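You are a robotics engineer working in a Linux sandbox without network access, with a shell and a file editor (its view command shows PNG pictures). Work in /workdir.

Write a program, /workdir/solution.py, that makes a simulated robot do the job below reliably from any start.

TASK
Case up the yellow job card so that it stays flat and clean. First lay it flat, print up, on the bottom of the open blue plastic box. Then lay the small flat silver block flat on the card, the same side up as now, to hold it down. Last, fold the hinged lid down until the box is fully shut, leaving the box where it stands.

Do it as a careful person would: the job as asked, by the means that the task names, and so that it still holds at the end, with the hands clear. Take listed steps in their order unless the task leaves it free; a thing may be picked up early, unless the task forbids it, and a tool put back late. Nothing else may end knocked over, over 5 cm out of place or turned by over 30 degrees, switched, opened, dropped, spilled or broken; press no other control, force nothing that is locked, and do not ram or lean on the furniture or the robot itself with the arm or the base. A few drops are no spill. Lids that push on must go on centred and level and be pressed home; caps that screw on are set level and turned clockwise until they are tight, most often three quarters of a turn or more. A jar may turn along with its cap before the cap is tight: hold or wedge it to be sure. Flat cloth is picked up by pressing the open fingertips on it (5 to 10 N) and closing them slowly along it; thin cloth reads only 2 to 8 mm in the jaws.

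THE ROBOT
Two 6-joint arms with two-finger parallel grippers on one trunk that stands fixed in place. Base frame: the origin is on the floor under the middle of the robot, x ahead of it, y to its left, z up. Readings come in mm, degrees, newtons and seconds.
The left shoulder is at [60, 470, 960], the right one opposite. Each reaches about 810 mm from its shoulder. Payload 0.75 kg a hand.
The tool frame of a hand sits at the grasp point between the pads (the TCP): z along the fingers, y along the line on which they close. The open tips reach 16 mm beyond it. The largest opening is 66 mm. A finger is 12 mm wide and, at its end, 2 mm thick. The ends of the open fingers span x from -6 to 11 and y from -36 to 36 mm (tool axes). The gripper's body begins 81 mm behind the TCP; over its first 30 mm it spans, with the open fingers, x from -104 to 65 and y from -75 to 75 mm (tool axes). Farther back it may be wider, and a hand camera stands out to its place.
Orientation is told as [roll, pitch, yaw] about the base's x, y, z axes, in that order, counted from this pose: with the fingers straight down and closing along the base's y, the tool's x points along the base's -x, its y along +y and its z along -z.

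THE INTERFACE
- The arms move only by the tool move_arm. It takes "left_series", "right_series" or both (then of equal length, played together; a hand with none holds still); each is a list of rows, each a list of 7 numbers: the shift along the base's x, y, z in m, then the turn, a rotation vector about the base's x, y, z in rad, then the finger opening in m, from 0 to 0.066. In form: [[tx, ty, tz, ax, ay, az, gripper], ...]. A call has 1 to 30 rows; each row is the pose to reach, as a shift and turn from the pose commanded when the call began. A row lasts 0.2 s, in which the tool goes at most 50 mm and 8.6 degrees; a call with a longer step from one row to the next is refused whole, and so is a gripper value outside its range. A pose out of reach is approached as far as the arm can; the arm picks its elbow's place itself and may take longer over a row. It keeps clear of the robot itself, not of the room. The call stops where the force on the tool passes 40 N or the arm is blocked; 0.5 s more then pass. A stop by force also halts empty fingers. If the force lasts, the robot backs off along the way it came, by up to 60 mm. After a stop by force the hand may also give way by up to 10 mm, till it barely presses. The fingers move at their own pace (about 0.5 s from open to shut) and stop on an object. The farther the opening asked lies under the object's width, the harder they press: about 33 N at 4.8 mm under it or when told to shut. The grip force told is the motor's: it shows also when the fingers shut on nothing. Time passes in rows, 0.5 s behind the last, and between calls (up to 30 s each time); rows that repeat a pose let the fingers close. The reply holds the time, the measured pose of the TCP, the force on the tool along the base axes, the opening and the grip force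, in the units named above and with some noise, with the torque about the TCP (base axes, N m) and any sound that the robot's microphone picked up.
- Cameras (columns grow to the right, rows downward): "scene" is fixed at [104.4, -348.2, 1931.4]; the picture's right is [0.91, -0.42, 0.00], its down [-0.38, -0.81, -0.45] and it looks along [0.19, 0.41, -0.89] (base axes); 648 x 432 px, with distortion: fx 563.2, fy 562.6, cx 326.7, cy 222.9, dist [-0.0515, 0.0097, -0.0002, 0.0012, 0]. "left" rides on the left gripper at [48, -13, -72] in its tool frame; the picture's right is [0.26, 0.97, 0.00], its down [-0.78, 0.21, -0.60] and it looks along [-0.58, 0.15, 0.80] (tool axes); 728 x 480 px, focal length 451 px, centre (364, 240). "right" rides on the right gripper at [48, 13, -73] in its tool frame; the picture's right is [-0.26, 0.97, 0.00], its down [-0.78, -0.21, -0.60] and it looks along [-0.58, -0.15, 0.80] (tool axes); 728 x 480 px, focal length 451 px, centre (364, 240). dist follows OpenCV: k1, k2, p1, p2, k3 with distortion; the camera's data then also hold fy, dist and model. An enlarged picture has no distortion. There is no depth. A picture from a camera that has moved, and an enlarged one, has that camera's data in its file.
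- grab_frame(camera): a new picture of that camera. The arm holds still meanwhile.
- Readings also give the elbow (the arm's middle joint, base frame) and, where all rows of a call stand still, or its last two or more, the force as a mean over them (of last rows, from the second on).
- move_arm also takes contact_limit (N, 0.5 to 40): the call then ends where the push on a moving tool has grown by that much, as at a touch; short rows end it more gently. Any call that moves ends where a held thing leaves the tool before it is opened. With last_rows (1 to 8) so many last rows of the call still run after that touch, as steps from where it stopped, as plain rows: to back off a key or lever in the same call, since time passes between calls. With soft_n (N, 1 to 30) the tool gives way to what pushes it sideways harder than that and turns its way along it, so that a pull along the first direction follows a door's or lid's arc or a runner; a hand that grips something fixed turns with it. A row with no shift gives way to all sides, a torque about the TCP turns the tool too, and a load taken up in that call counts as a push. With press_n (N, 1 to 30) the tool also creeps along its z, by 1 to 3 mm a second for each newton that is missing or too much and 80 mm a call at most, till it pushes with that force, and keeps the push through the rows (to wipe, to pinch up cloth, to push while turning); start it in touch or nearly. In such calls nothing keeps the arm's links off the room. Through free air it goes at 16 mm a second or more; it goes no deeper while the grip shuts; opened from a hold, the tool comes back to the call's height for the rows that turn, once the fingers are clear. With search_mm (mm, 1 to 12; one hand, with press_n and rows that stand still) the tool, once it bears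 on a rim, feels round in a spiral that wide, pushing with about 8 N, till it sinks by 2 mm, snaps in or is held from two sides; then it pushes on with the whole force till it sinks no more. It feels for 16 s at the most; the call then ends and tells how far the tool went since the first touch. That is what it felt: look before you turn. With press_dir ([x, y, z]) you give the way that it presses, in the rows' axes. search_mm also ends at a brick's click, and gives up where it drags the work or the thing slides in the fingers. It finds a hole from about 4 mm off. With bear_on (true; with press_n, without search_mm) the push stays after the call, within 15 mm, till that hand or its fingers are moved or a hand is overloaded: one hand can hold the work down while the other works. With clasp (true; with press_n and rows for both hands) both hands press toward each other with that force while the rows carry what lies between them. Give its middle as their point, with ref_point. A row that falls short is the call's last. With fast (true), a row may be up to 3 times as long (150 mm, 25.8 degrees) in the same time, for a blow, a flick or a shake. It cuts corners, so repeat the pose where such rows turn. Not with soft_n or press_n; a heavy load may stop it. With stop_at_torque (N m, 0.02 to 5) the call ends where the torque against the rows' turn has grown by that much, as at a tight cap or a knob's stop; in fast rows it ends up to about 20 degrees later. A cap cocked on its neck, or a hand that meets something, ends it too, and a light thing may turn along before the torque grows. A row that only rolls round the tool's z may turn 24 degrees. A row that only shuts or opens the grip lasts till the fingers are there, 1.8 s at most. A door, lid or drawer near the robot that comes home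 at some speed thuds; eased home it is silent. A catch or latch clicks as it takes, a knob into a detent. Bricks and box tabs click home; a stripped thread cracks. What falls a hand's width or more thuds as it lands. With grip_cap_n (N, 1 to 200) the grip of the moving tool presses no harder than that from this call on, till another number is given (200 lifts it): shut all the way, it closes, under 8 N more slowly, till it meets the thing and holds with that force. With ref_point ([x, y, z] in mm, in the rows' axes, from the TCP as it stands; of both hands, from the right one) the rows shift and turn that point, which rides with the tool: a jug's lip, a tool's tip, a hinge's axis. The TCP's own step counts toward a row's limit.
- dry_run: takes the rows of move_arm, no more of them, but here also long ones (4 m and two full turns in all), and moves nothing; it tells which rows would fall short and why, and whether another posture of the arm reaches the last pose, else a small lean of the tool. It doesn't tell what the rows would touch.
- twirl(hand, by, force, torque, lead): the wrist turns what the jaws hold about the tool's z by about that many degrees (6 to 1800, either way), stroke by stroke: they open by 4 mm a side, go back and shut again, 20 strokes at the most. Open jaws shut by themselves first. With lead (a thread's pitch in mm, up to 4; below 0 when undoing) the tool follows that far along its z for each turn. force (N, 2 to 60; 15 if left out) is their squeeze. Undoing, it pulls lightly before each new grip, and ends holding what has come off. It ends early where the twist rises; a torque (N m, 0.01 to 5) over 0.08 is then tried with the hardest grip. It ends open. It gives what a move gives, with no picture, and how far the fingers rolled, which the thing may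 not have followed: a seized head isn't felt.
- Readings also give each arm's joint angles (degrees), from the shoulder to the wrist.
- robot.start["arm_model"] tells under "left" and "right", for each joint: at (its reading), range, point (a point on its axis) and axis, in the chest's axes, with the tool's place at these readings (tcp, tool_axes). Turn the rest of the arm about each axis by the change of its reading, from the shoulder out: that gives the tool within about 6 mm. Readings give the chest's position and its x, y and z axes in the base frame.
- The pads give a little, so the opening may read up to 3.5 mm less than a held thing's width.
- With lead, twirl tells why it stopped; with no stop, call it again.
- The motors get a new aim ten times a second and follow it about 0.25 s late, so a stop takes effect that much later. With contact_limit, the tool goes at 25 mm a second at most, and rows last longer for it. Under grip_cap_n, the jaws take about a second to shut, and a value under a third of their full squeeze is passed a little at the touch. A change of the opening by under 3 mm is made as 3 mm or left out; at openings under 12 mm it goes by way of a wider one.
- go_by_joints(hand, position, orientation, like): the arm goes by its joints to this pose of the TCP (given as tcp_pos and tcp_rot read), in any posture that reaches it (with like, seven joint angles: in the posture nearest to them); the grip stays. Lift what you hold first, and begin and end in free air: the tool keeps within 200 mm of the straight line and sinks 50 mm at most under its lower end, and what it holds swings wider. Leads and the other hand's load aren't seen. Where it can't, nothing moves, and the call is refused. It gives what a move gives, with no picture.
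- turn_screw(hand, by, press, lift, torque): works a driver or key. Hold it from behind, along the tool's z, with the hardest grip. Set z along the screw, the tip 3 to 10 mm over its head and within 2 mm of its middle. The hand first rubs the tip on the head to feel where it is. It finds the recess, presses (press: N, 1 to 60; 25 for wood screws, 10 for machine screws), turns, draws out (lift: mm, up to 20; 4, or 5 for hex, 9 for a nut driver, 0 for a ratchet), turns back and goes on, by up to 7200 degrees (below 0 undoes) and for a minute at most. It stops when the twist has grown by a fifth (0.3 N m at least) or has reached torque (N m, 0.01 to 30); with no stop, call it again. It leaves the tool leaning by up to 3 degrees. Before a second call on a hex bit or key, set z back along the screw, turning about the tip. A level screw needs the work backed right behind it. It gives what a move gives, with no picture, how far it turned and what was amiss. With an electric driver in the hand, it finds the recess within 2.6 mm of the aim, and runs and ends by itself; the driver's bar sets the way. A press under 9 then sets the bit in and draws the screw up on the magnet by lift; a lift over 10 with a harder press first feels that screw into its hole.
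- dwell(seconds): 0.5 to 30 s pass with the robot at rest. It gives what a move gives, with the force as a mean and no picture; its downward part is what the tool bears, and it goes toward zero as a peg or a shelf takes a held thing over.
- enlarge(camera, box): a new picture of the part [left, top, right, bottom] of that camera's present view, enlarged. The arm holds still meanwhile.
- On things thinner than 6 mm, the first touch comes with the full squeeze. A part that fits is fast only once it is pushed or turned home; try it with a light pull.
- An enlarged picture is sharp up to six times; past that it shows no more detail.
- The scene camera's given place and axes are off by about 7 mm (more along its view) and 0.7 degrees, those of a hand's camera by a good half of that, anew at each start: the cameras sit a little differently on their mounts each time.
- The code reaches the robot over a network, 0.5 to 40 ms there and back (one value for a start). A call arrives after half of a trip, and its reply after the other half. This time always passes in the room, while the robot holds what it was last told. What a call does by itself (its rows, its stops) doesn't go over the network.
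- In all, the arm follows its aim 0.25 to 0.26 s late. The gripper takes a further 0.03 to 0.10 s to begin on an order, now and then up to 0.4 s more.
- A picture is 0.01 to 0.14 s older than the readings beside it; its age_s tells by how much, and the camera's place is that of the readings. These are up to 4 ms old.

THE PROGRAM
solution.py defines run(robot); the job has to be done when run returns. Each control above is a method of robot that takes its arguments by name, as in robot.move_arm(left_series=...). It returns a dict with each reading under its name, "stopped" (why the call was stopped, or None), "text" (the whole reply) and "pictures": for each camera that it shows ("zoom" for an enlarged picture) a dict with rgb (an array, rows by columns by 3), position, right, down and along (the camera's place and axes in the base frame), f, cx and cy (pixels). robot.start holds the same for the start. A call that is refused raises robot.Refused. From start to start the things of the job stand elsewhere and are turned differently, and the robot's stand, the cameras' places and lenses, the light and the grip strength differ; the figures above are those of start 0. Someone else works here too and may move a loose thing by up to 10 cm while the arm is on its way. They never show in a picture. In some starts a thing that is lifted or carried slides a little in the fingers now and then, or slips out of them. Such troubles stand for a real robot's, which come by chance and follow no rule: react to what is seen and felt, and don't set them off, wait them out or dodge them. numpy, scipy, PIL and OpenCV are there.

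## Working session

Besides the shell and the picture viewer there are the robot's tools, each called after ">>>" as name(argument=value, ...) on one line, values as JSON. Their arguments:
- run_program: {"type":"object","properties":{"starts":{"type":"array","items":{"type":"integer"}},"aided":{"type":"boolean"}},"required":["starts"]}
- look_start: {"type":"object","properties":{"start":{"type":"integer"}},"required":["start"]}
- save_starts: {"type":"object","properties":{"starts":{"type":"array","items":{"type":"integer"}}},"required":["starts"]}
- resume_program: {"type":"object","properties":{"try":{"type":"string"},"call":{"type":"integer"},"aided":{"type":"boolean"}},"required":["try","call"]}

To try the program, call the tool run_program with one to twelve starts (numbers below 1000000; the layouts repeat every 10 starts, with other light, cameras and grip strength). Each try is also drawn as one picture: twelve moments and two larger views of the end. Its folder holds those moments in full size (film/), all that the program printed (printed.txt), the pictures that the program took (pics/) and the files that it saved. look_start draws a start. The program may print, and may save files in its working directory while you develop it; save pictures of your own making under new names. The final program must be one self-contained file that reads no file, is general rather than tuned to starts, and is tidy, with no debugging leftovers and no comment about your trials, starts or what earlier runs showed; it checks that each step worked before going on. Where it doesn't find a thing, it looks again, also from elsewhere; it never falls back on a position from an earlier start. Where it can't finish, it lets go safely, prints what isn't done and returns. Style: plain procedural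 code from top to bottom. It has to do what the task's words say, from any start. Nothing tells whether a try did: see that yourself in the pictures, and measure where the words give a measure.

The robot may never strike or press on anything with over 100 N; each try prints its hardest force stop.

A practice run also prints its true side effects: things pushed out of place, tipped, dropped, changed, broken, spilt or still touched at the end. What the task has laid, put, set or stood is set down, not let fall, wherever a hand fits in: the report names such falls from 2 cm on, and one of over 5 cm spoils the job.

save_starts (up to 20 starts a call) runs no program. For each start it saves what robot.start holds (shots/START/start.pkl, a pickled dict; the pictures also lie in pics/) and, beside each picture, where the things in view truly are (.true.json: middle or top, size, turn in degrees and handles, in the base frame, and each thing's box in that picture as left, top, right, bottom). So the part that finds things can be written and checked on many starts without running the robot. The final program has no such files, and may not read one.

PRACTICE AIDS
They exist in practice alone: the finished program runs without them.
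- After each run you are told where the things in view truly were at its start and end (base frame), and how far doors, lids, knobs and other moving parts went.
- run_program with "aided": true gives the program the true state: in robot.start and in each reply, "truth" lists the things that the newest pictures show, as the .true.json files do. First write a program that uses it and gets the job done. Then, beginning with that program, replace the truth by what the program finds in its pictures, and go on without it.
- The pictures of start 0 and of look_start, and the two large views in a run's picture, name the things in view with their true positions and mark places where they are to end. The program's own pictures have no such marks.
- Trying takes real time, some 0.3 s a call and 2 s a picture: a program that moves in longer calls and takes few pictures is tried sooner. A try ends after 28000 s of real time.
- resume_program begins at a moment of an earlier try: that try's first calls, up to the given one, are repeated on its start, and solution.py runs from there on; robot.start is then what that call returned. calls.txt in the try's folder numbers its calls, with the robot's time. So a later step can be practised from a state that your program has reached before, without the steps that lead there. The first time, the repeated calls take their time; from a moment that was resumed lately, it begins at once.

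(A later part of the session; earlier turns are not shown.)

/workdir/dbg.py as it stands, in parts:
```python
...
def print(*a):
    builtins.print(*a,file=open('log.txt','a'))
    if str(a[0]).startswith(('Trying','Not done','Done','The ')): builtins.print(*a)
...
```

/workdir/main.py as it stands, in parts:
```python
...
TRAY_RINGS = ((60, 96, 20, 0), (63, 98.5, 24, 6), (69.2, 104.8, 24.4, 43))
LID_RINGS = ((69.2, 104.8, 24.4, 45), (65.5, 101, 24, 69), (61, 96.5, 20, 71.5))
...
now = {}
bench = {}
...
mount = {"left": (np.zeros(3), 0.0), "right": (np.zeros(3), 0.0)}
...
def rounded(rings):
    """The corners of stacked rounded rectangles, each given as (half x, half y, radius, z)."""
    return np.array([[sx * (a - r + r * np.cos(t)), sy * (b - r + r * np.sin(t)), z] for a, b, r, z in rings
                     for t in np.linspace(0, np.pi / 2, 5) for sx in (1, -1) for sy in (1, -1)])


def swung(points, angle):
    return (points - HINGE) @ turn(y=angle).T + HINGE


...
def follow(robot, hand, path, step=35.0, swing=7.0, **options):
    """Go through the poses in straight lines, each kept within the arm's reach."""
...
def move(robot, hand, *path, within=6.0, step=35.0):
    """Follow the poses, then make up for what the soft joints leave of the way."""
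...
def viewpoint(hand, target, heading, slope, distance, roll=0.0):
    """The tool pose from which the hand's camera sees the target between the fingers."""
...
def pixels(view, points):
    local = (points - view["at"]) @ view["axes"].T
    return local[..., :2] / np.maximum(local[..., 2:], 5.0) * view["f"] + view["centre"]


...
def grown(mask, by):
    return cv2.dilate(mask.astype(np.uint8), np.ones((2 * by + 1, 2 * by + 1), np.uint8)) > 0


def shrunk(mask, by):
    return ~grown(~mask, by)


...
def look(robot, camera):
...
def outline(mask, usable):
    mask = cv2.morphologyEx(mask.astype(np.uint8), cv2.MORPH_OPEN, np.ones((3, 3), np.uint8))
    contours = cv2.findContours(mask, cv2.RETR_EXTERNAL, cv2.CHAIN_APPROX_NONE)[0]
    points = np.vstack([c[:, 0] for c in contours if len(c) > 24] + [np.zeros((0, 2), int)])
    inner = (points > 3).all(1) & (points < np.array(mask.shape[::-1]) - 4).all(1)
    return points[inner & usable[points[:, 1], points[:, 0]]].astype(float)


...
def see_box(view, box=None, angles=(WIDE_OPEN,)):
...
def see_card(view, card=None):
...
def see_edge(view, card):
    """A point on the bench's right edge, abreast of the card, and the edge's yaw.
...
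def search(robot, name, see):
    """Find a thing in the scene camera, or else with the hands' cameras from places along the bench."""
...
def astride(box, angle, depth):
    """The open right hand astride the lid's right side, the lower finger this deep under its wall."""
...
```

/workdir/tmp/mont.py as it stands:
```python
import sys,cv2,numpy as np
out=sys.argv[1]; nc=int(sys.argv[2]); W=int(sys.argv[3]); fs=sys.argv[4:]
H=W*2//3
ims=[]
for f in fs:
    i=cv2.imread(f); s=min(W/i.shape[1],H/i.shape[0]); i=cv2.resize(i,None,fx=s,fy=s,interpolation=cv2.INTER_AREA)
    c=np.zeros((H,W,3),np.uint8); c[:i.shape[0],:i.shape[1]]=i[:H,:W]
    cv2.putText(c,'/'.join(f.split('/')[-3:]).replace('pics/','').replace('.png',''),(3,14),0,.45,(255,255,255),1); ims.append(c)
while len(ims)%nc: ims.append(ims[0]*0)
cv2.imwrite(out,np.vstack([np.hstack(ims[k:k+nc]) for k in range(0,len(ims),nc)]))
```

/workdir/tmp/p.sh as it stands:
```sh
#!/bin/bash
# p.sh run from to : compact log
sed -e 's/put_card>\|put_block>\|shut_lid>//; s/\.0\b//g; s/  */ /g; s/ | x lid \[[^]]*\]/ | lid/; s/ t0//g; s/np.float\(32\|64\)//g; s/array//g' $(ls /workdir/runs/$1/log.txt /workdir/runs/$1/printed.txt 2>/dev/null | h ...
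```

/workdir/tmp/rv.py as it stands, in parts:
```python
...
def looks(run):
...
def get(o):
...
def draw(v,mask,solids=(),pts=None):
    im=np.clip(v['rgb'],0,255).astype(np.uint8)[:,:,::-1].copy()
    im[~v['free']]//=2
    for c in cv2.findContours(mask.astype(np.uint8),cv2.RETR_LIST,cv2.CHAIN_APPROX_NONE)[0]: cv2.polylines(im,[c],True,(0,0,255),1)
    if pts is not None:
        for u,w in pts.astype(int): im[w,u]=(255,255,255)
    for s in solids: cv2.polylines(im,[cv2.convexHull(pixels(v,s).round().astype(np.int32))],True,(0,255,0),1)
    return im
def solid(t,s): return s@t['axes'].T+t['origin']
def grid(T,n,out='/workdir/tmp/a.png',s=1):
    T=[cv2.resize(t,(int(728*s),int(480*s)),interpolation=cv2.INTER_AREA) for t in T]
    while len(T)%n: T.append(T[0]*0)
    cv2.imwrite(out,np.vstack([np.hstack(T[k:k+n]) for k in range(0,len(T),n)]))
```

```bash
cd /workdir && bash tmp/p.sh 018_start27 | sed -n '/take_block/,$p' | grep -v "withdraw\|LOOK" | sed 's/| h box/box/' | cut -c1-165 | head -125
```

```text
 l t=76 [take_block] [ 357.8 239. 1046.1] err [-6. 5.1 6.6] 0.8 F 7 w 66 
 l t=76.7 [take_block] [ 361.9 233.2 1036.1] err [-1.9 -0.7 -3.4] 0.8 F 5 w 66 
 TRUE card [459, 36, 905] -90 | block [420, 230, 904] 0 | lid 105 t box [460, 20, 922] -90
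 see_block [418.8 236.1 911.6] yaw 87.7 lean [1.8 0.4] m 0.93 
 l t=78.3 [take_block] [402.9 234.2 965.6] err [ 1. -2.5 2.9] 0.6 F 8 w 49 
 TRUE card [459, 36, 905] -90 | block [420, 230, 904] 0 | lid 105 t box [460, 20, 922] -90
 see_block [421.1 235.9 908.4] yaw 87.6 lean [2. 0.4] m 0.93 
 l t=79.9 [take_block] [418.2 235.9 919.3] err [ 0. -0.2 -0.2] 0.4 F 8 w 49 
 TRUE card [459, 36, 905] -90 | block [420, 230, 904] 0 | lid 105 t box [460, 20, 922] -90
 see_block [421.8 235.8 907.2] yaw 87.4 lean [2.3 0.1] m 0.87 
 l t=81.5 [take_block>grip] [418.5 236.7 918.6] err [ 0.3 0.8 -0.7] 0.1 F 8 w 24.2 
 l t=82.5 [take_block] [415.3 239.6 923.7] err [ -3.2 2.9 -19.9] 2.7 F 10 w 24.2 
 l t=83.4 [take_block] [418. 237.2 942.1] err [-0.5 0.5 -1.5] 0.1 F 10 w 25.1 
 l t=84.7 [lay_block] [420.5 236.7 956.2] err [ 2.5 -0.5 -28.1] 0.5 F 2 w 0 stopped in row 1 (left hand): the held thing left the tool; the commanded pose is now the
Trying to lay the block on the card: stopped in row 1 (left hand): the held thing left the tool; the commanded pose is now the measured one
 TRUE card [459, 36, 905] -90 | block [416, 231, 904] -22 | lid 105 t
 see_box [463.1 19.1 900.1] yaw 0 lean [0.4 0.3] m 0.85 105
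 l t=92.3 [oversee] [ 471.7 132.9 1157.1] err [-4.5 5.5 -3.9] 1.9 F 29 w 65.7 
 TRUE card [459, 36, 905] -90 | block [416, 231, 904] -22 | lid 105 t box [460, 20, 922] -90
 see_box [456.6 21.4 896. ] yaw -2.8 lean [ 1.3 -1. ] m 0.57 105
 see_card_in origin [-1.4 15.7 5.7] rpy [ 0.4 -0.2 -0.3] m 0.93
 block_on_card False
 see_card_in origin [-1.4 15.7 5.7] rpy [ 0.4 -0.2 -0.3] m 0.93
 l t=93.3 [park] [ 472.4 131.7 1156.7] err [ 0.7 -1.2 -0.4] 0.2 F 29 w 65.7 
 l t=95.8 [park] [ 303.6 404.8 1154.5] err [ 3.4 -5.4 4.5] 2.5 F 16 w 65.7 
 TRUE card [459, 36, 905] -90 | block [416, 231, 904] -22 | lid 105 t
 see_block [402.8 235. 909.8] yaw 65.9 lean [ 0.2 -0.7] m 0.84 
 l t=97.7 [take_block] [ 356.8 259.1 1047. ] err [-4.9 5.8 6.1] 1.2 F 7 w 65.7 
 TRUE card [459, 36, 905] -90 | block [416, 231, 904] -22 | lid 105 t box [460, 20, 922] -90
 see_block [415.5 237.7 908.4] yaw 64.7 lean [1.7 0.6] m 0.90 
 l t=99.3 [take_block] [398.5 242. 958.4] err [-1.7 -2.9 -1.1] 0.6 F 8 w 48.7 
 TRUE card [459, 36, 905] -90 | block [416, 231, 904] -22 | lid 105 t box [460, 20, 922] -90
 see_block [417.1 236.2 906.8] yaw 64.9 lean [1.9 0.8] m 0.90 
 l t=100.7 [take_block] [414.4 238. 918.4] err [-0. 0.5 0.6] 0.4 F 8 w 48.7 
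 TRUE card [459, 36, 905] -90 | block [416, 231, 904] -22 | lid 105 t box [460, 20, 922] -90
 see_block [417.1 236.3 906.6] yaw 64.5 lean [2.2 0.5] m 0.91 
 l t=102.4 [take_block>grip] [415.3 237.4 918.1] err [ 0.9 -0.6 -0.3] 0.2 F 6 w 24.2 
 l t=103.3 [take_block] [410.8 240.6 922.2] err [ -4.5 3.2 -20.9] 2.9 F 11 w 24.2 
 l t=104.2 [take_block] [415.7 236.3 942.6] err [ 0.4 -1.1 -0.5] 0.4 F 10 w 24.2 
 l t=105.2 [lay_block] [418. 234.9 984.3] err [ 2.3 -1.4 -0.4] 0.2 F 10 w 24.2 
 l t=107.2 [lay_block] [ 428.9 78.2 1003. ] err [ 1.8 3.9 12.9] 2 F 21 w 24.2 
 l t=108 [lay_block] [426.7 73.7 990.2] err [-0.4 -0.6 0.1] 0.5 F 22 w 24.2 
 TRUE card [459, 36, 905] -90 | block [426, 66, 978] -49 t1 | lid 105 t box [460, 20, 922] -90
 see_card [460.9 39.2 899.2] yaw -3 lean [2.5 0. ] m 0.48 
 l t=110.2 [lay_block] [460.5 38.7 937.9] err [ 0.7 -2.3 4.3] 0.5 F 8 w 24.2 
 l t=111 [lay_block] [459. 40.2 932. ] err [-0.8 -0.8 -1.6] 0.3 F 4 w 24.2 
 l t=112.8 [lay_block>touch_down>press] [460.2 39.2 922.6] err [ 1.2 -1. -9.4] 0.6 F 13 w 24.2 3
 l t=114.5 [lay_block>touch_down>press] [460.2 39.2 922.6] err [0. 0. 0.] 0 F 8 w 24.2 3
 l t=116.1 [lay_block>grip] [460. 39.4 922.1] err [-0.2 0.2 -0.5] 0.1 F 6 w 40 
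 l t=117.3 [lay_block] [456.7 42.4 931.7] err [ -3.3 3. -20.4] 2.2 F 14 w 40 
 l t=118.2 [lay_block] [460.7 37.9 945.1] err [ 0.7 -1.5 -7. ] 1.1 F 10 w 40 
 l t=119.4 [lay_block] [ 443.4 60.8 1026.3] err [ 3.5 -3.6 -2.2] 0.2 F 10 w 40 
 l t=122.1 [oversee] [ 461.2 106.6 1130.5] err [-13.8 -22.3 -26.4] 41.2 F 9 w 66 left hand out of reach, approached as far as the arm can: row 11 (row 11: the arm is
 l t=124 [oversee] [ 479.3 128.5 1137.9] err [ 6.3 -1.2 -17.7] 1.7 F 34 w 66 
 l t=124.8 [oversee] [ 474.5 129.4 1152.5] err [ 1.5 -0.3 -3.1] 0.8 F 7 w 66 
 TRUE card [459, 36, 905] -90 | block [460, 31, 911] -49 | lid 105 t box [460, 20, 922] -90
 see_box [456.8 22.3 895.5] yaw -2.8 lean [ 1. -1.1] m 0.53 105
 see_card_in origin [-1.3 15.9 5.6] rpy [ 0.3 0.1 -0.2] m 0.83
 block_on_card True
 TRUE card [459, 36, 905] -90 | block [460, 31, 911] -49 | lid 105 t box [460, 20, 922] -90
 see_box [456.1 14.3 898.9] yaw 0.3 lean [ 0.7 -0.2] m 0.86 105
 l t=126.6 [shut_lid] [ 374.7 188.9 1201.6] err [-1.3 -0.4 13.9] 0.9 F 18 w 66 
 TRUE card [459, 36, 905] -90 | block [460, 31, 911] -49 | lid 105 t box [460, 20, 922] -90
 see_box [453.4 14.7 897.6] yaw -2.5 lean [ 1.5 -1.1] m 0.51 105
 r t=131.7 [lower_lid] [ 442.3 -152.1 1132.6] err [-3.7 -0.7 4.3] 1.9 F 7 w 66 
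 TRUE card [459, 36, 905] -90 | block [460, 31, 911] -49 | lid 105 t box [460, 20, 922] -90
 see_box [457.8 23.6 901.5] yaw -1.5 lean [-2. 1.1] m 0.43 105
 r t=133.5 [lower_lid] [ 549.2 -143.3 1053.9] err [-3.5 0.3 -7.6] 0.9 F 21 w 66 
 r t=134.2 [lower_lid] [ 554.6 -142.9 1060.4] err [ 1.9 0.7 -1.1] 0.2 F 23 w 66 
 r t=135.6 [lower_lid] [ 563. -94.6 1039.3] err [-0.2 -1.6 -0.5] 0.1 F 23 w 66 
 r t=136.9 [lower_lid] [ 546.1 -87. 1041.9] err [ 7.7 -1.1 -3.5] 0.6 F 14 w 66 
 r t=137.7 [lower_lid] [ 540. -85.8 1031.2] err [ 1.6 0.1 -14.2] 1.4 F 24 w 66 
 r t=138.4 [lower_lid] [ 536.7 -85.8 1039.5] err [-1.7 0.1 -5.9] 1 F 10 w 66 
 r t=139.2 [lower_lid] [ 536.8 -85.7 1042.7] err [-1.6 0.2 -2.7] 0.6 F 8 w 66 
 r t=140.5 [lower_lid] [ 514.5 -78.3 1050.1] err [2.6 0.3 5.4] 0.9 F 7 w 66 
 r t=141.2 [lower_lid] [ 513. -78.5 1050.2] err [1.1 0.1 5.5] 1 F 20 w 66 
 r t=142 [lower_lid] [ 510.6 -78.9 1050.1] err [-1.3 -0.3 5.4] 0.7 F 22 w 66 
 r t=142.7 [lower_lid] [ 511.5 -79. 1049. ] err [-0.4 -0.4 4.3] 0.6 F 20 w 66 
 r t=144 [lower_lid] [ 480.6 -68.3 1024.2] err [-1.9 3.2 -9.5] 1.9 F 25 w 66 
 r t=144.8 [lower_lid] [ 479.7 -69.7 1033.5] err [-2.8 1.8 -0.2] 0.6 F 24 w 66 
 r t=145.5 [lower_lid] [ 482.2 -71.7 1033.8] err [-0.3 -0.2 0.1] 0.3 F 24 w 66 
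 r t=146.6 [lower_lid] [ 464. -68.7 1018.1] err [ 2.2 -2.2 1.5] 0.5 F 23 w 66 
 r t=147.4 [lower_lid] [ 461.6 -66.1 1016.6] err [-0.2 0.4 0. ] 0.2 F 24 w 66 
 r t=148.5 [lower_lid] [445.6 -62.7 995.3] err [-1. -0.6 1.2] 0.8 F 23 w 66 
 r t=149.3 [lower_lid] [ 444.1 -103.7 1000.9] err [-0.4 4. 1.6] 1 F 19 w 66 
 r t=150.4 [lower_lid] [ 442.9 -125.4 1065.5] err [-1.2 -1.7 -5.4] 0.9 F 9 w 66 
 TRUE card [452, 58, 905] -83 | block [454, 53, 911] -41 | lid 105 t box [455, 42, 921] -82
 see_box [449.7 38.4 895.7] yaw 4.7 lean [ 1.2 -1.1] m 0.54 105
Trying to shut the lid: the lid did not come down
 TRUE card [452, 58, 905] -83 | block [454, 53, 911] -41 | lid 105 t
 see_box [456.1 40.1 900.2] yaw 7.6 lean [0.5 0.2] m 0.90 105
 l t=161.2 [shut_lid] [ 372.2 218. 1192.3] err [-3.9 2.9 3.3] 2.1 F 7 w 66 
 TRUE card [452, 58, 905] -83 | block [454, 53, 911] -41 | lid 105 t box [455, 42, 921] -82
 see_box [448.7 37.2 897.2] yaw 4.7 lean [ 1.3 -0.7] m 0.64 105
 r t=165.2 [lower_lid] [ 457.2 -134. 1129.6] err [-5.2 -5.5 1.7] 1.8 F 8 w 66 
 TRUE card [452, 58, 905] -83 | block [454, 53, 911] -41 | lid 105 t box [455, 42, 921] -82
 see_box [454.6 45.9 895.2] yaw 6.5 lean [-1.4 1.1] m 0.45 105
 r t=167.1 [lower_lid] [ 569.4 -104.6 1047.4] err [-2.5 2. -7.8] 1.3 F 26 w 66 
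 r t=167.8 [lower_lid] [ 573.4 -106.5 1054.5] err [ 1.5 0.1 -0.7] 0.4 F 28 w 66 
 r t=169.2 [lower_lid] [ 575.7 -57.2 1032.8] err [ 0.5 -2.2 -0.8] 0.5 F 31 w 66 
 r t=170.5 [lower_lid] [ 557.3 -49.6 1018.5] err [ 7.6 1.8 -20.6] 1.9 F 27 w 66 
 r t=171.2 [lower_lid] [ 550.1 -50.8 1039.1] err [ 0.4 0.6 -0. ] 0.2 F 24 w 66 
 r t=172.6 [lower_lid] [ 522.5 -47.8 1040.7] err [0. 0. 2.3] 0.8 F 32 w 66 
 r t=173.9 [lower_lid] [ 489.2 -45. 1029.3] err [-3.1 -0.1 1.8] 1.4 F 29 w 66 
 r t=174.7 [lower_lid] [ 492.5 -45.1 1026.5] err [ 0.2 -0.2 -1. ] 0.2 F 30 w 66 
 r t=175.9 [lower_lid] [ 470.5 -43.1 1011.5] err [-0.6 -0.2 1.2] 0.7 F 27 w 66 
 r t=177 [lower_lid] [454.3 -41.3 989.8] err [-1.1 -0.7 1.9] 0.4 F 25 w 66 
 r t=177.8 [lower_lid] [458.7 -82.2 997. ] err [-0.7 3.8 3.2] 0.8 F 21 w 66 
 r t=178.9 [lower_lid] [ 458.4 -103. 1061. ] err [-0.3 -0.8 -6. ] 0.9 F 10 w 66 
 TRUE card [452, 58, 905] -82 | block [454, 53, 911] -41 | lid 2.6 t box [455, 42, 921] -82
 see_box [448.2 38.7 897.7] yaw 4.7 lean [ 1. -0.7] m 0.76 2.5
 r t=182.1 [press_lid] [ 405. 33.6 1056.5] err [-2.3 -4.6 18.3] 2.6 F 30 w 66 
 r t=182.8 [press_lid] [ 408.6 38.6 1046.3] err [1.3 0.4 8.1] 1 F 10 w 66 
 r t=183.6 [press_lid] [ 407.8 39. 1037.2] err [ 0.5 0.8 -1. ] 0.3 F 11 w 66 
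 r t=185.3 [press_lid>grip] [ 406.8 39.2 1032.9] err [-1. 0.2 -4.3] 0.6 F 25 w 0 
 r t=186.4 [press_lid] [406.1 41.1 996.5] err [-1.2 2.9 -1.7] 0.4 F 26 w 0 
 r t=187.2 [press_lid] [406. 40.9 996.6] err [-1.3 2.7 -1.6] 0.4 F 29 w 0 
 r t=187.9 [press_lid] [406. 39.4 996.2] err [-1.3 1.2 -2. ] 0.3 F 11 w 0 
 r t=189.7 [press_lid>touch_down>press] [405.3 39.4 993.1] err [-0.7 0. -3.1] 0.2 F 19 w 0 4 heard: click
 r t=191.4 [press_lid>touch_down>press] [405.3 39.4 993.1] err [0. 0. 0.] 0.1 F 20 w 0 4
 r t=192.9 [press_lid>press] [405.3 39.3 993. ] err [ 0. -0.1 -0.1] 0.5 F 26 w 0 8
 r t=194.1 [press_lid] [ 407.9 34. 1053. ] err [ 2.6 -5.3 -10. ] 1.2 F 31 w 0 
 r t=195.1 [park] [ 398.8 20.4 1081.6] err [ -9.1 -13.6 -38.4] 2.4 F 11 w 0 
 r t=198.3 [park] [ 302.9 -410.5 1179.2] err [ 2.7 -0.7 29.2] 2.4 F 9 w 65.7 
 TRUE card [452, 57, 905] -82 | block [454, 52, 911] -41 | lid -0 t box [455, 41, 921] -82
```

```bash
cd /workdir && ls runs/018_start27/film; cd tmp && cat > t3.py <<'E'
from rv import *
bench.update(height=899,doubt=25); T=[]
L=looks(f'018_start27')
for o in L:
  if any(t in o['head'] for t in ('t=131.7','t=126.6','t=150.4','t=165.2')):
    v=get(o); b=see_box(v,dict(place=np.array([457,22,900.]),yaw=0))
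    T.append(draw(v,v['blue'],[solid(b,s) for s in (rounded(TRAY_RINGS), swung(rounded(LID_RINGS), 105))] if b else [],outline(v["blue"], v["free"] & grown(shrunk(v["wood"], 1), 6))))
L=looks(f'018_start24')
for o in L:
  if any(t in o['head'] for t in ('t=83.8',)):
    v=get(o); T.append(draw(v,(v["warmth"] < -0.22) & v["free"]))
    T.append(cv2.applyColorMap(np.clip(v['warmth']*200+160,0,255).astype(np.uint8),cv2.COLORMAP_JET))
grid(T,2,s=.8)
E
python3 t3.py
```

```text
00_0s.png
01_13s.png
02_24s.png
03_49s.png
04_66s.png
05_80s.png
06_96s.png
07_108s.png
08_125s.png
09_155s.png
10_176s.png
11_202s.png
```

View /workdir/tmp/a.png

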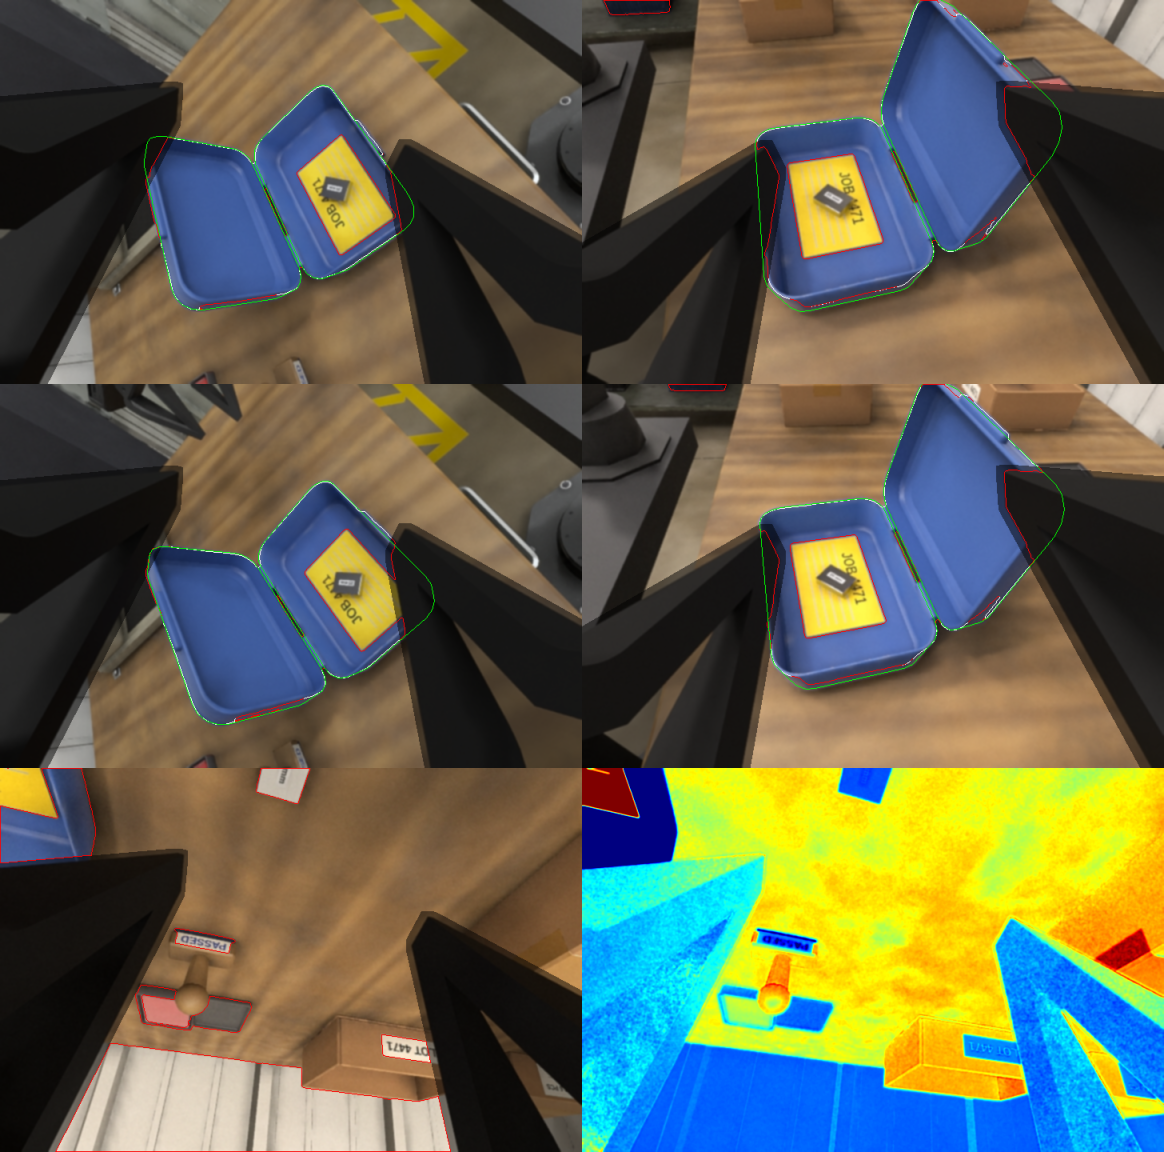

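```bash
cd /workdir && grep -n "" runs/018_start27/calls.txt | grep -i "13[1-8]\.[0-9]" | cut -c1-120 | head -20; head -3 runs/018_start27/calls.txt | cut -c1-200
```

```text
118:118 131.7 s move_arm
119:119 131.8 s grab_frame
120:120 133.5 s move_arm
121:121 134.2 s move_arm
122:122 135.6 s move_arm
123:123 136.9 s move_arm
124:124 137.7 s move_arm
125:125 138.4 s move_arm
1 0.8 s move_arm
2 3.1 s move_arm
3 4.0 s move_arm
```

```bash
cd /workdir && cat > e8.py <<'E'

def run(robot):
    now.update(robot.start)
    bench.update(height=899, doubt=25.0)
    mount["left"]=(np.array([0,0,0.]),0.9); mount["right"]=(np.array([2,-2.8,-2.1]),0.9)
    box = see_box(look(robot, "right"), dict(place=np.array([457,22,900.]),yaw=0), (105,))
    move(robot, "right", astride(box, box["angle"], -40), within=4)
    see_box(look(robot,"right"),box); look(robot,"left")
    move(robot, "right", astride(box, box["angle"], 16), within=3, step=15)
    see_box(look(robot,"right"),box); look(robot,"left")
    move(robot, "right", *[astride(box, angle, 16) for angle in (100,95,90,85)], within=3)
    look(robot,"right"); look(robot,"left")
E
cat main.py dbg.py e8.py > solution.py
```

```text
(no output)
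```

>>> resume_program(try="018_start27", call=118, aided=true)

```text
start 27: the program ran to its end; ended at 139 s after 13 calls; force stops 0; side effects: lunch box lid is still touched; picture: runs/019_start27/film.png
truly, at the start (base frame, mm): job card middle [440.0, -220.0, 901.0], turned -90.0 degrees; lunch box top [460.0, 20.0, 904.0], turned -90.0 degrees; gauge block middle [420.0, 230.0, 904.0], turned 0.0 degrees; lunch box lid middle [572.0, 20.0, 1010.0], turned to 105.0 degrees (shut 0.0, open 105.0); lunch box middle [460.0, 20.0, 921.0], turned -90.0 degrees
truly, at the end (base frame, mm): job card middle [459.0, 36.0, 905.0], turned -90.0 degrees; lunch box top [460.0, 20.0, 904.0], turned -90.0 degrees; gauge block middle [460.0, 31.0, 911.0], turned -49.0 degrees; lunch box lid middle [561.0, 20.0, 1015.0], turned to 96.4 degrees (shut 0.0, open 105.0); lunch box middle [460.0, 20.0, 922.0], turned -90.0 degrees; stamps drawer middle [496.0, 50.0, 764.0], slid to 0.0 (shut 0.0, open 368.0); rubber stamp middle [620.0, 200.0, 939.0], turned -90.0 degrees; job clock mode dial middle [784.0, -337.0, 945.0], turned to -0.0 degrees (shut 0.0, open 70.0); ink pad middle [800.0, 200.0, 908.0], turned 0.0 degrees; parts carton middle [460.0, 520.0, 935.0], turned -88.0 degrees
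truly, parts that move: lunch box lid turns from 0 (shut) to 105 (open) degrees: 105 at the start, 96.3 to 105 on the way, 96.4 at the end; stamps drawer slides from 0 (shut) to 368 (open) mm: 0 at the start, 0 to 0 on the way, 0 at the end; job clock mode dial turns from 0 (shut) to 70 (open) degrees: -0 at the start, -0 to -0 on the way, -0 at the end
```

```bash
cd /workdir && bash tmp/p.sh 019_start27 | cut -c1-150; ls runs/019_start27/pics | tail -7; python3 tmp/mont.py tmp/a.png 2 580 $(ls runs/019_start27/pics/*.png | tail -6)
```

```text
LOOK right t=131.7 []
 TRUE card [459, 36, 905] -90 | block [460, 31, 911] -49 | lid 105 t | h box [460, 20, 922] -90
 see_box [458.3 23.9 901.8] yaw -1.4 lean [-2. 1.1] m 0.43 105
 r t=133.6 [] [ 549.7 -142.5 1053.7] err [-3.7 0.7 -8.1] 0.9 F 21 w 66 
 r t=134.3 [] [ 555. -143. 1061.3] err [ 1.6 0.2 -0.5] 0.5 F 22 w 66 
LOOK right t=134.3 []
 TRUE card [459, 36, 905] -90 | block [460, 31, 911] -49 | lid 105 t | h box [460, 20, 922] -90
 see_box [461.5 28. 892.3] yaw -0.8 lean [-1.1 1.4] m 0.42 105
LOOK left t=134.3 []
 TRUE card [459, 36, 905] -90 | block [460, 31, 911] -49 | lid 105 t | h box [460, 20, 922] -90
 r t=136.2 [] [ 565.2 -93.8 1039.2] err [ 1.4 -1.2 -1. ] 0.4 F 12 w 66 
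LOOK right t=136.2 []
 TRUE card [459, 36, 905] -90 | block [460, 31, 911] -49 | lid 105 t | h box [460, 20, 922] -90
 see_box [459.5 26.1 892.1] yaw -0.3 lean [-0.5 1. ] m 0.34 105
LOOK left t=136.2 []
 TRUE card [459, 36, 905] -90 | block [460, 31, 911] -49 | lid 105 t | h box [460, 20, 922] -90
 r t=137.8 [] [ 546.4 -86.1 1031.4] err [ 7.3 -0.6 -14.3] 1.3 F 22 w 66 
 r t=138.5 [] [ 539.7 -84.5 1041.2] err [ 0.6 1. -4.5] 0.7 F 25 w 66 
 r t=139.2 [] [ 537.7 -85.1 1046.1] err [-1.4 0.4 0.4] 0.4 F 26 w 66 
LOOK right t=139.2 []
 TRUE card [459, 36, 905] -90 | block [460, 31, 911] -49 | lid 96.3 t | h box [460, 20, 922] -90
LOOK left t=139.2 []
 TRUE card [459, 36, 905] -90 | block [460, 31, 911] -49 | lid 96.4 t | h box [460, 20, 922] -90
148_right.png
149_left.json
149_left.png
154_right.json
154_right.png
155_left.json
155_left.png
```

View /workdir/tmp/a.png

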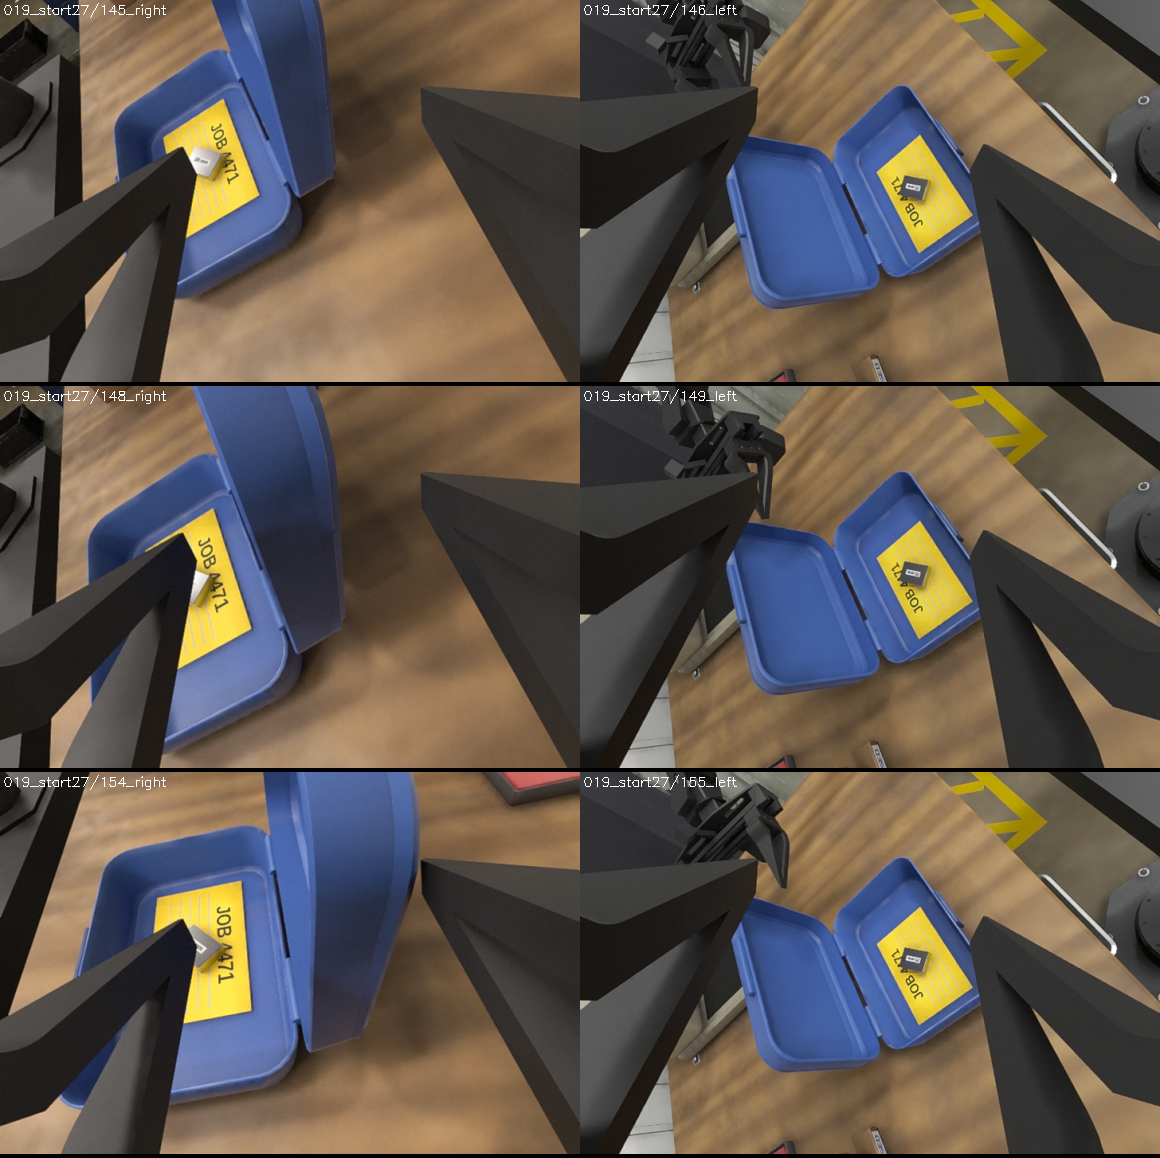

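```bash
cd /workdir
grep -h "out of reach" runs/018_*/log.txt | sed 's/.*\[\(put[^]]*\|shut[^]]*\|with[^]]*\)\].*\(left\|right\) hand out of reach, approached as far as the arm can:/\1 \2/' | cut -c1-200 | sort | uniq -c | sort -rn | head -20
python3 - <<'E'
import glob,collections,numpy as np
D=collections.defaultdict(list)
for f in glob.glob('/workdir/runs/018_*/fr.txt'):
    for l in open(f):
        h,w,q,F,T=eval(l); D[h,w.replace('put_card>','').replace('put_block>','').replace('shut_lid>','')].append(np.linalg.norm(F))
for k,v in sorted(D.items(),key=lambda kv:-max(kv[1]))[:14]: print(k,len(v),np.percentile(v,[50,90,100]).round())
E
cd tmp && cat > t6.py <<'E'
from rv import *
bench.update(height=899,doubt=35); T=[]
for n in (0,8,21,29,26,15,23,24,27,32):
  L=looks(f'018_start{n}')
  o=[o for o in L if o['head'].endswith('take_card]')][0]
  e=np.array(eval(re.search(r'card \[(.*?)\]',' '.join(L[0]['rest']))[1]))[1]-226
  t=np.array(eval(re.search(r'card \[(.*?)\]',' '.join(o['rest']))[1]))
  m=re.search(r'see_card \[(.*?)\] yaw (\S+)',' '.join(o['rest']))
  v=get(o); c=see_card(v,dict(place=np.array([float(x) for x in m[1].split()]),yaw=float(m[2])))
  v['redness']=np.log(v['rgb'][...,0]+6)/3
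  p,y=see_edge(v,c); print(n,'true',t[1]-e,'seen',c['place'][1]-p[1],y,round(c['yaw'],1))
  ahead,out=np.arange(-110,111,1.)[:,None],np.arange(-30,130,1.)
  g=np.stack(np.broadcast_arrays(ahead,-out,0.),-1); fl=pixels(v,c['origin']+g@c['level'].T)
  im=cv2.remap(v['rgb'],fl.astype(np.float32),None,1)[:,:,::-1].clip(0,255).astype(np.uint8); im[:8,int(t[1]-e+30)]=255
  T.append(cv2.resize(im,None,fx=1.6,fy=1.6))
cv2.imwrite('a.png',np.vstack([np.hstack(T[:5]),np.hstack(T[5:])]))
E
python3 t6.py
```

```text
      4 withdraw>park right row 1 (row 1: joint 5 at its end (1 is at the shoulder); short by 18.0 mm and 1.0 degrees)
      2 withdraw>park right row 5 (row 5: joint 5 at its end (1 is at the shoulder); short by 9.0 mm and 0.0 degrees)
      2 withdraw>park right row 5 (row 5: joint 5 at its end (1 is at the shoulder); short by 23.0 mm and 0.0 degrees)
      2 withdraw>park right row 5 (row 5: joint 5 at its end (1 is at the shoulder); short by 11.0 mm and 0.0 degrees)
      2 withdraw>park right row 4 (row 4: joint 5 at its end (1 is at the shoulder); short by 10.0 mm and 0.0 degrees)
      2 withdraw>park right row 1 (row 1: joint 5 at its end (1 is at the shoulder); short by 19.0 mm and 1.0 degrees)
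      2 withdraw>park right row 1 (row 1: joint 5 at its end (1 is at the shoulder); short by 17.0 mm and 1.0 degrees)
      2 withdraw>park right row 1 (row 1: joint 5 at its end (1 is at the shoulder); short by 15.0 mm and 1.0 degrees)
      1 withdraw>park right row 5 (row 5: joint 5 at its end (1 is at the shoulder); short by 29.0 mm and 0.0 degrees)
      1 withdraw>park right row 5 (row 5: joint 5 at its end (1 is at the shoulder); short by 12.0 mm and 0.0 degrees)
      1 withdraw>park right row 5 (row 5: joint 5 at its end (1 is at the shoulder); short by 10.0 mm and 0.0 degrees)
      1 withdraw>park right row 4 (row 4: joint 5 at its end (1 is at the shoulder); short by 9.0 mm and 0.0 degrees)
      1 withdraw>park right row 4 (row 4: joint 5 at its end (1 is at the shoulder); short by 11.0 mm and 0.0 degrees)
      1 withdraw>park right row 1 (row 1: joint 5 at its end (1 is at the shoulder); short by 28.0 mm and 1.0 degrees)
      1 withdraw>park right row 1 (row 1: joint 5 at its end (1 is at the shoulder); short by 24.0 mm and 1.0 degrees)
      1 withdraw>park right row 1 (row 1: joint 5 at its end (1 is at the shoulder); short by 20.0 mm and 1.0 degrees)
      1 withdraw>park right row 1 (row 1: joint 5 at its end (1 is at the shoulder); short by 16.0 mm and 1.0 degrees)
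      1 withdraw>park right row 1 (row 1: joint 5 at its end (1 is at the shoulder); short by 10.0 mm and 0.0 degrees)
      1 put_block>oversee left row 11 (row 11: the arm is stretched; short by 10.0 mm and 7.0 degrees)
('left', 'oversee') 63 [24. 29. 35.]
('right', 'withdraw>park') 81 [ 9. 16. 35.]
('left', 'withdraw>park') 66 [16. 24. 33.]
('right', 'lower_lid') 93 [19. 25. 32.]
('right', 'press_lid>press') 16 [21. 29. 32.]
('right', 'press_lid') 37 [11. 28. 31.]
('left', 'park') 76 [17. 28. 31.]
('right', 'lay_card') 94 [12. 23. 29.]
('right', 'park') 22 [15. 28. 29.]
('right', 'press_lid>touch_down>press') 11 [20. 26. 27.]
('left', 'lay_block') 43 [10. 22. 25.]
('right', 'press_lid>grip') 5 [10. 19. 25.]
('right', 'slide_to_edge') 44 [11. 21. 24.]
('right', 'slide_to_edge>drag>press') 21 [16. 21. 23.]
0 true 15.0 seen 14.0 8.530765609948133 7.5
8 true 25.0 seen 40.0 2.862405226111747 1.7
21 true 31.0 seen 45.0 -1.718358001655459 -1.2
29 true 29.0 seen 44.0 2.862405226111747 2.2
26 true 30.0 seen 45.0 -1.718358001655459 -1.3
15 true 25.0 seen 40.0 -0.5729386976834864 0.2
23 true 30.0 seen 46.0 -0.5729386976834864 -1.9
24 true 27.0 seen 42.0 -0.5729386976834864 -0.7
27 true 31.0 seen 46.0 0.5729386976834864 -0.0
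32 true 31.0 seen 45.0 -2.862405226111747 -1.9
```

View /workdir/tmp/a.png

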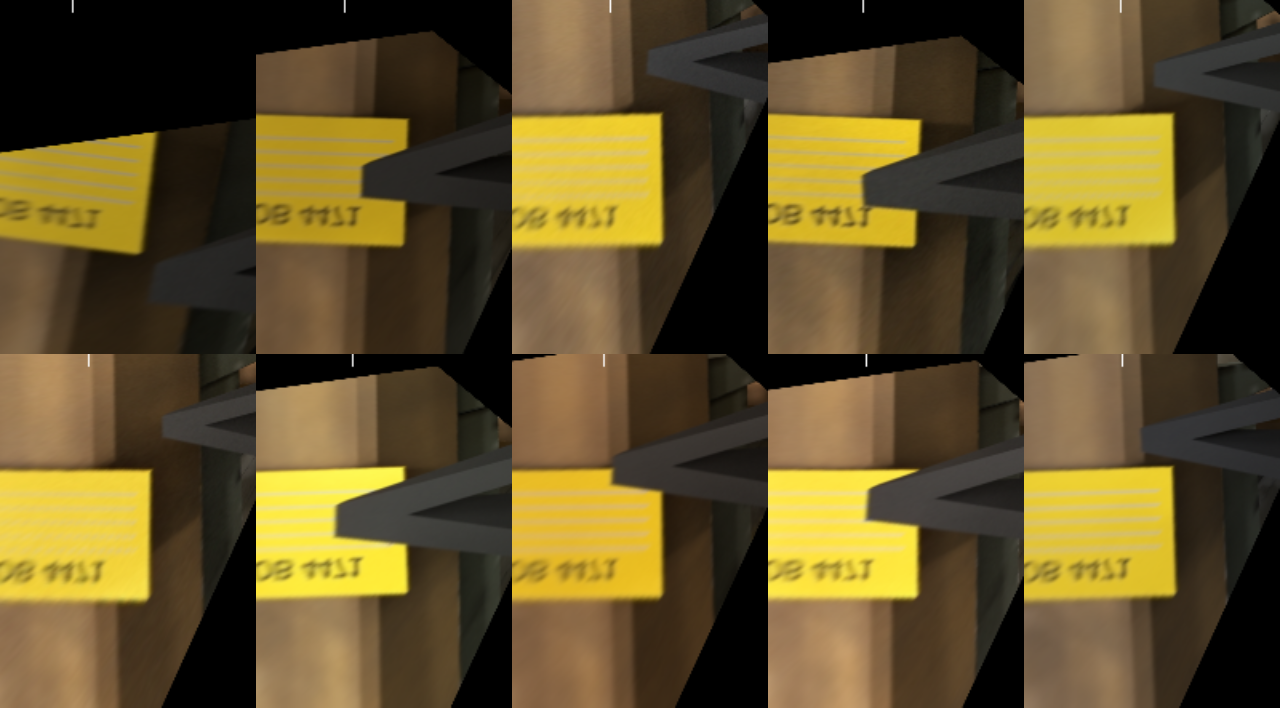

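```bash
cd /workdir && python3 - <<'E'
from main import *
np.set_printoptions(precision=2,suppress=True)
for box in ([460,20,900],[410,-30,900],[410,70,900]):
    out=[]
    for h,s,d,r in ((-80,65,345,-130),(-80,60,345,-130),(-70,65,345,-130),(-70,60,345,-120),(-80,65,345,-110),(-80,65,320,-130),(-75,62,335,-125)):
        p,R=viewpoint('left',np.array(box)+[32.,0,28],h,s,d,r); out.append(round(np.linalg.norm(p-200*R[:,2]-[60,470,960])))
    print(box,out)
    b=dict(place=np.array(box,float),yaw=0,level=np.eye(3))
    print([round(np.linalg.norm((lambda p,R:p-200*R[:,2]-[60,-470,960])(*astride(b,a,d)))) for a,d in ((105,42),(85,32),(65,21),(40,16),(15,16))])
print(viewpoint('left',np.array([460,20,900])+[32.,0,28],-80,65,345,-130))
for a in (105,60,15):
    p,R=astride(b,a,16); print(a,p-b['place'],R[:,2],R@[-.54,-.14,.83])
E
grep -h "withdraw>park" runs/018_*/log.txt | grep "F 3[0-9]" | cut -c1-140 | head -5; bash tmp/p.sh 018_start0 | grep -B3 -A3 -m1 "joint 5" | cut -c1-120
```

```text
[460, 20, 900] [582, 557, 546, 535, 619, 575, 554]
[547, 534, 527, 512, 486]
[410, -30, 900] [562, 534, 530, 516, 600, 556, 534]
[484, 472, 465, 449, 422]
[410, 70, 900] [529, 504, 494, 483, 565, 520, 501]
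[527, 514, 508, 497, 479]
(array([ 473.16,  128.29, 1160.87]), array([[-0.64, -0.74, -0.21],
       [-0.32,  0.51, -0.8 ],
       [ 0.69, -0.45, -0.57]]))
105 [ 108.31 -113.95  138.35] [ 0.16  0.91 -0.39] [-0.13  0.6  -0.79]
60 [ 49.94 -99.22 141.91] [-0.02  0.92 -0.4 ] [ 0.11  0.55 -0.83]
15 [ -9.05 -86.    92.62] [ 0.09  0.72 -0.69] [ 0.5   0.33 -0.8 ]
 l t=35.0 [withdraw>park] [ 473.2  135.  1162.9] err [0.  0.  0.1] 0.0 F 31 w 65.9 
 l t=0.8 [withdraw>park] [ 265.6  119.7 1174.6] err [  0.8  -0.4 -12.4] 1.2 F 33 w 66.0 
 r t=4.0 [withdraw>park] [ 264.8 -119.5 1176. ] err [  0.3   1.  -10.8] 1.2 F 35 w 66.0 
Trying to lay the card in the box: the card is no longer at the edge
 l t=34.1 [withdraw>park] [ 421.3 179.6 1155.2] err [0. 0. 0.] 0 F 18 w 66 
 l t=36.6 [withdraw>park] [ 304.1 405.5 1150.3] err [ 4.1 -4.5 0.3] 2.1 F 16 w 66 
 r t=38.2 [withdraw>park] [ 365.9 -532.7 1096.5] err [ 6. -2.4 -23.5] 1.7 F 9 w 66 right hand out of reach, approached a
 r t=41.5 [withdraw>park] [ 300.1 -406.9 1155.6] err [0.1 3.1 5.6] 3.1 F 9 w 66 
LOOK scene t=41.5 [find_box>search]
 TRUE card [404, -381, 901] -95 | block [370, 280, 904] 0 | lid 105 t | h box [410, 70, 921] -90
```

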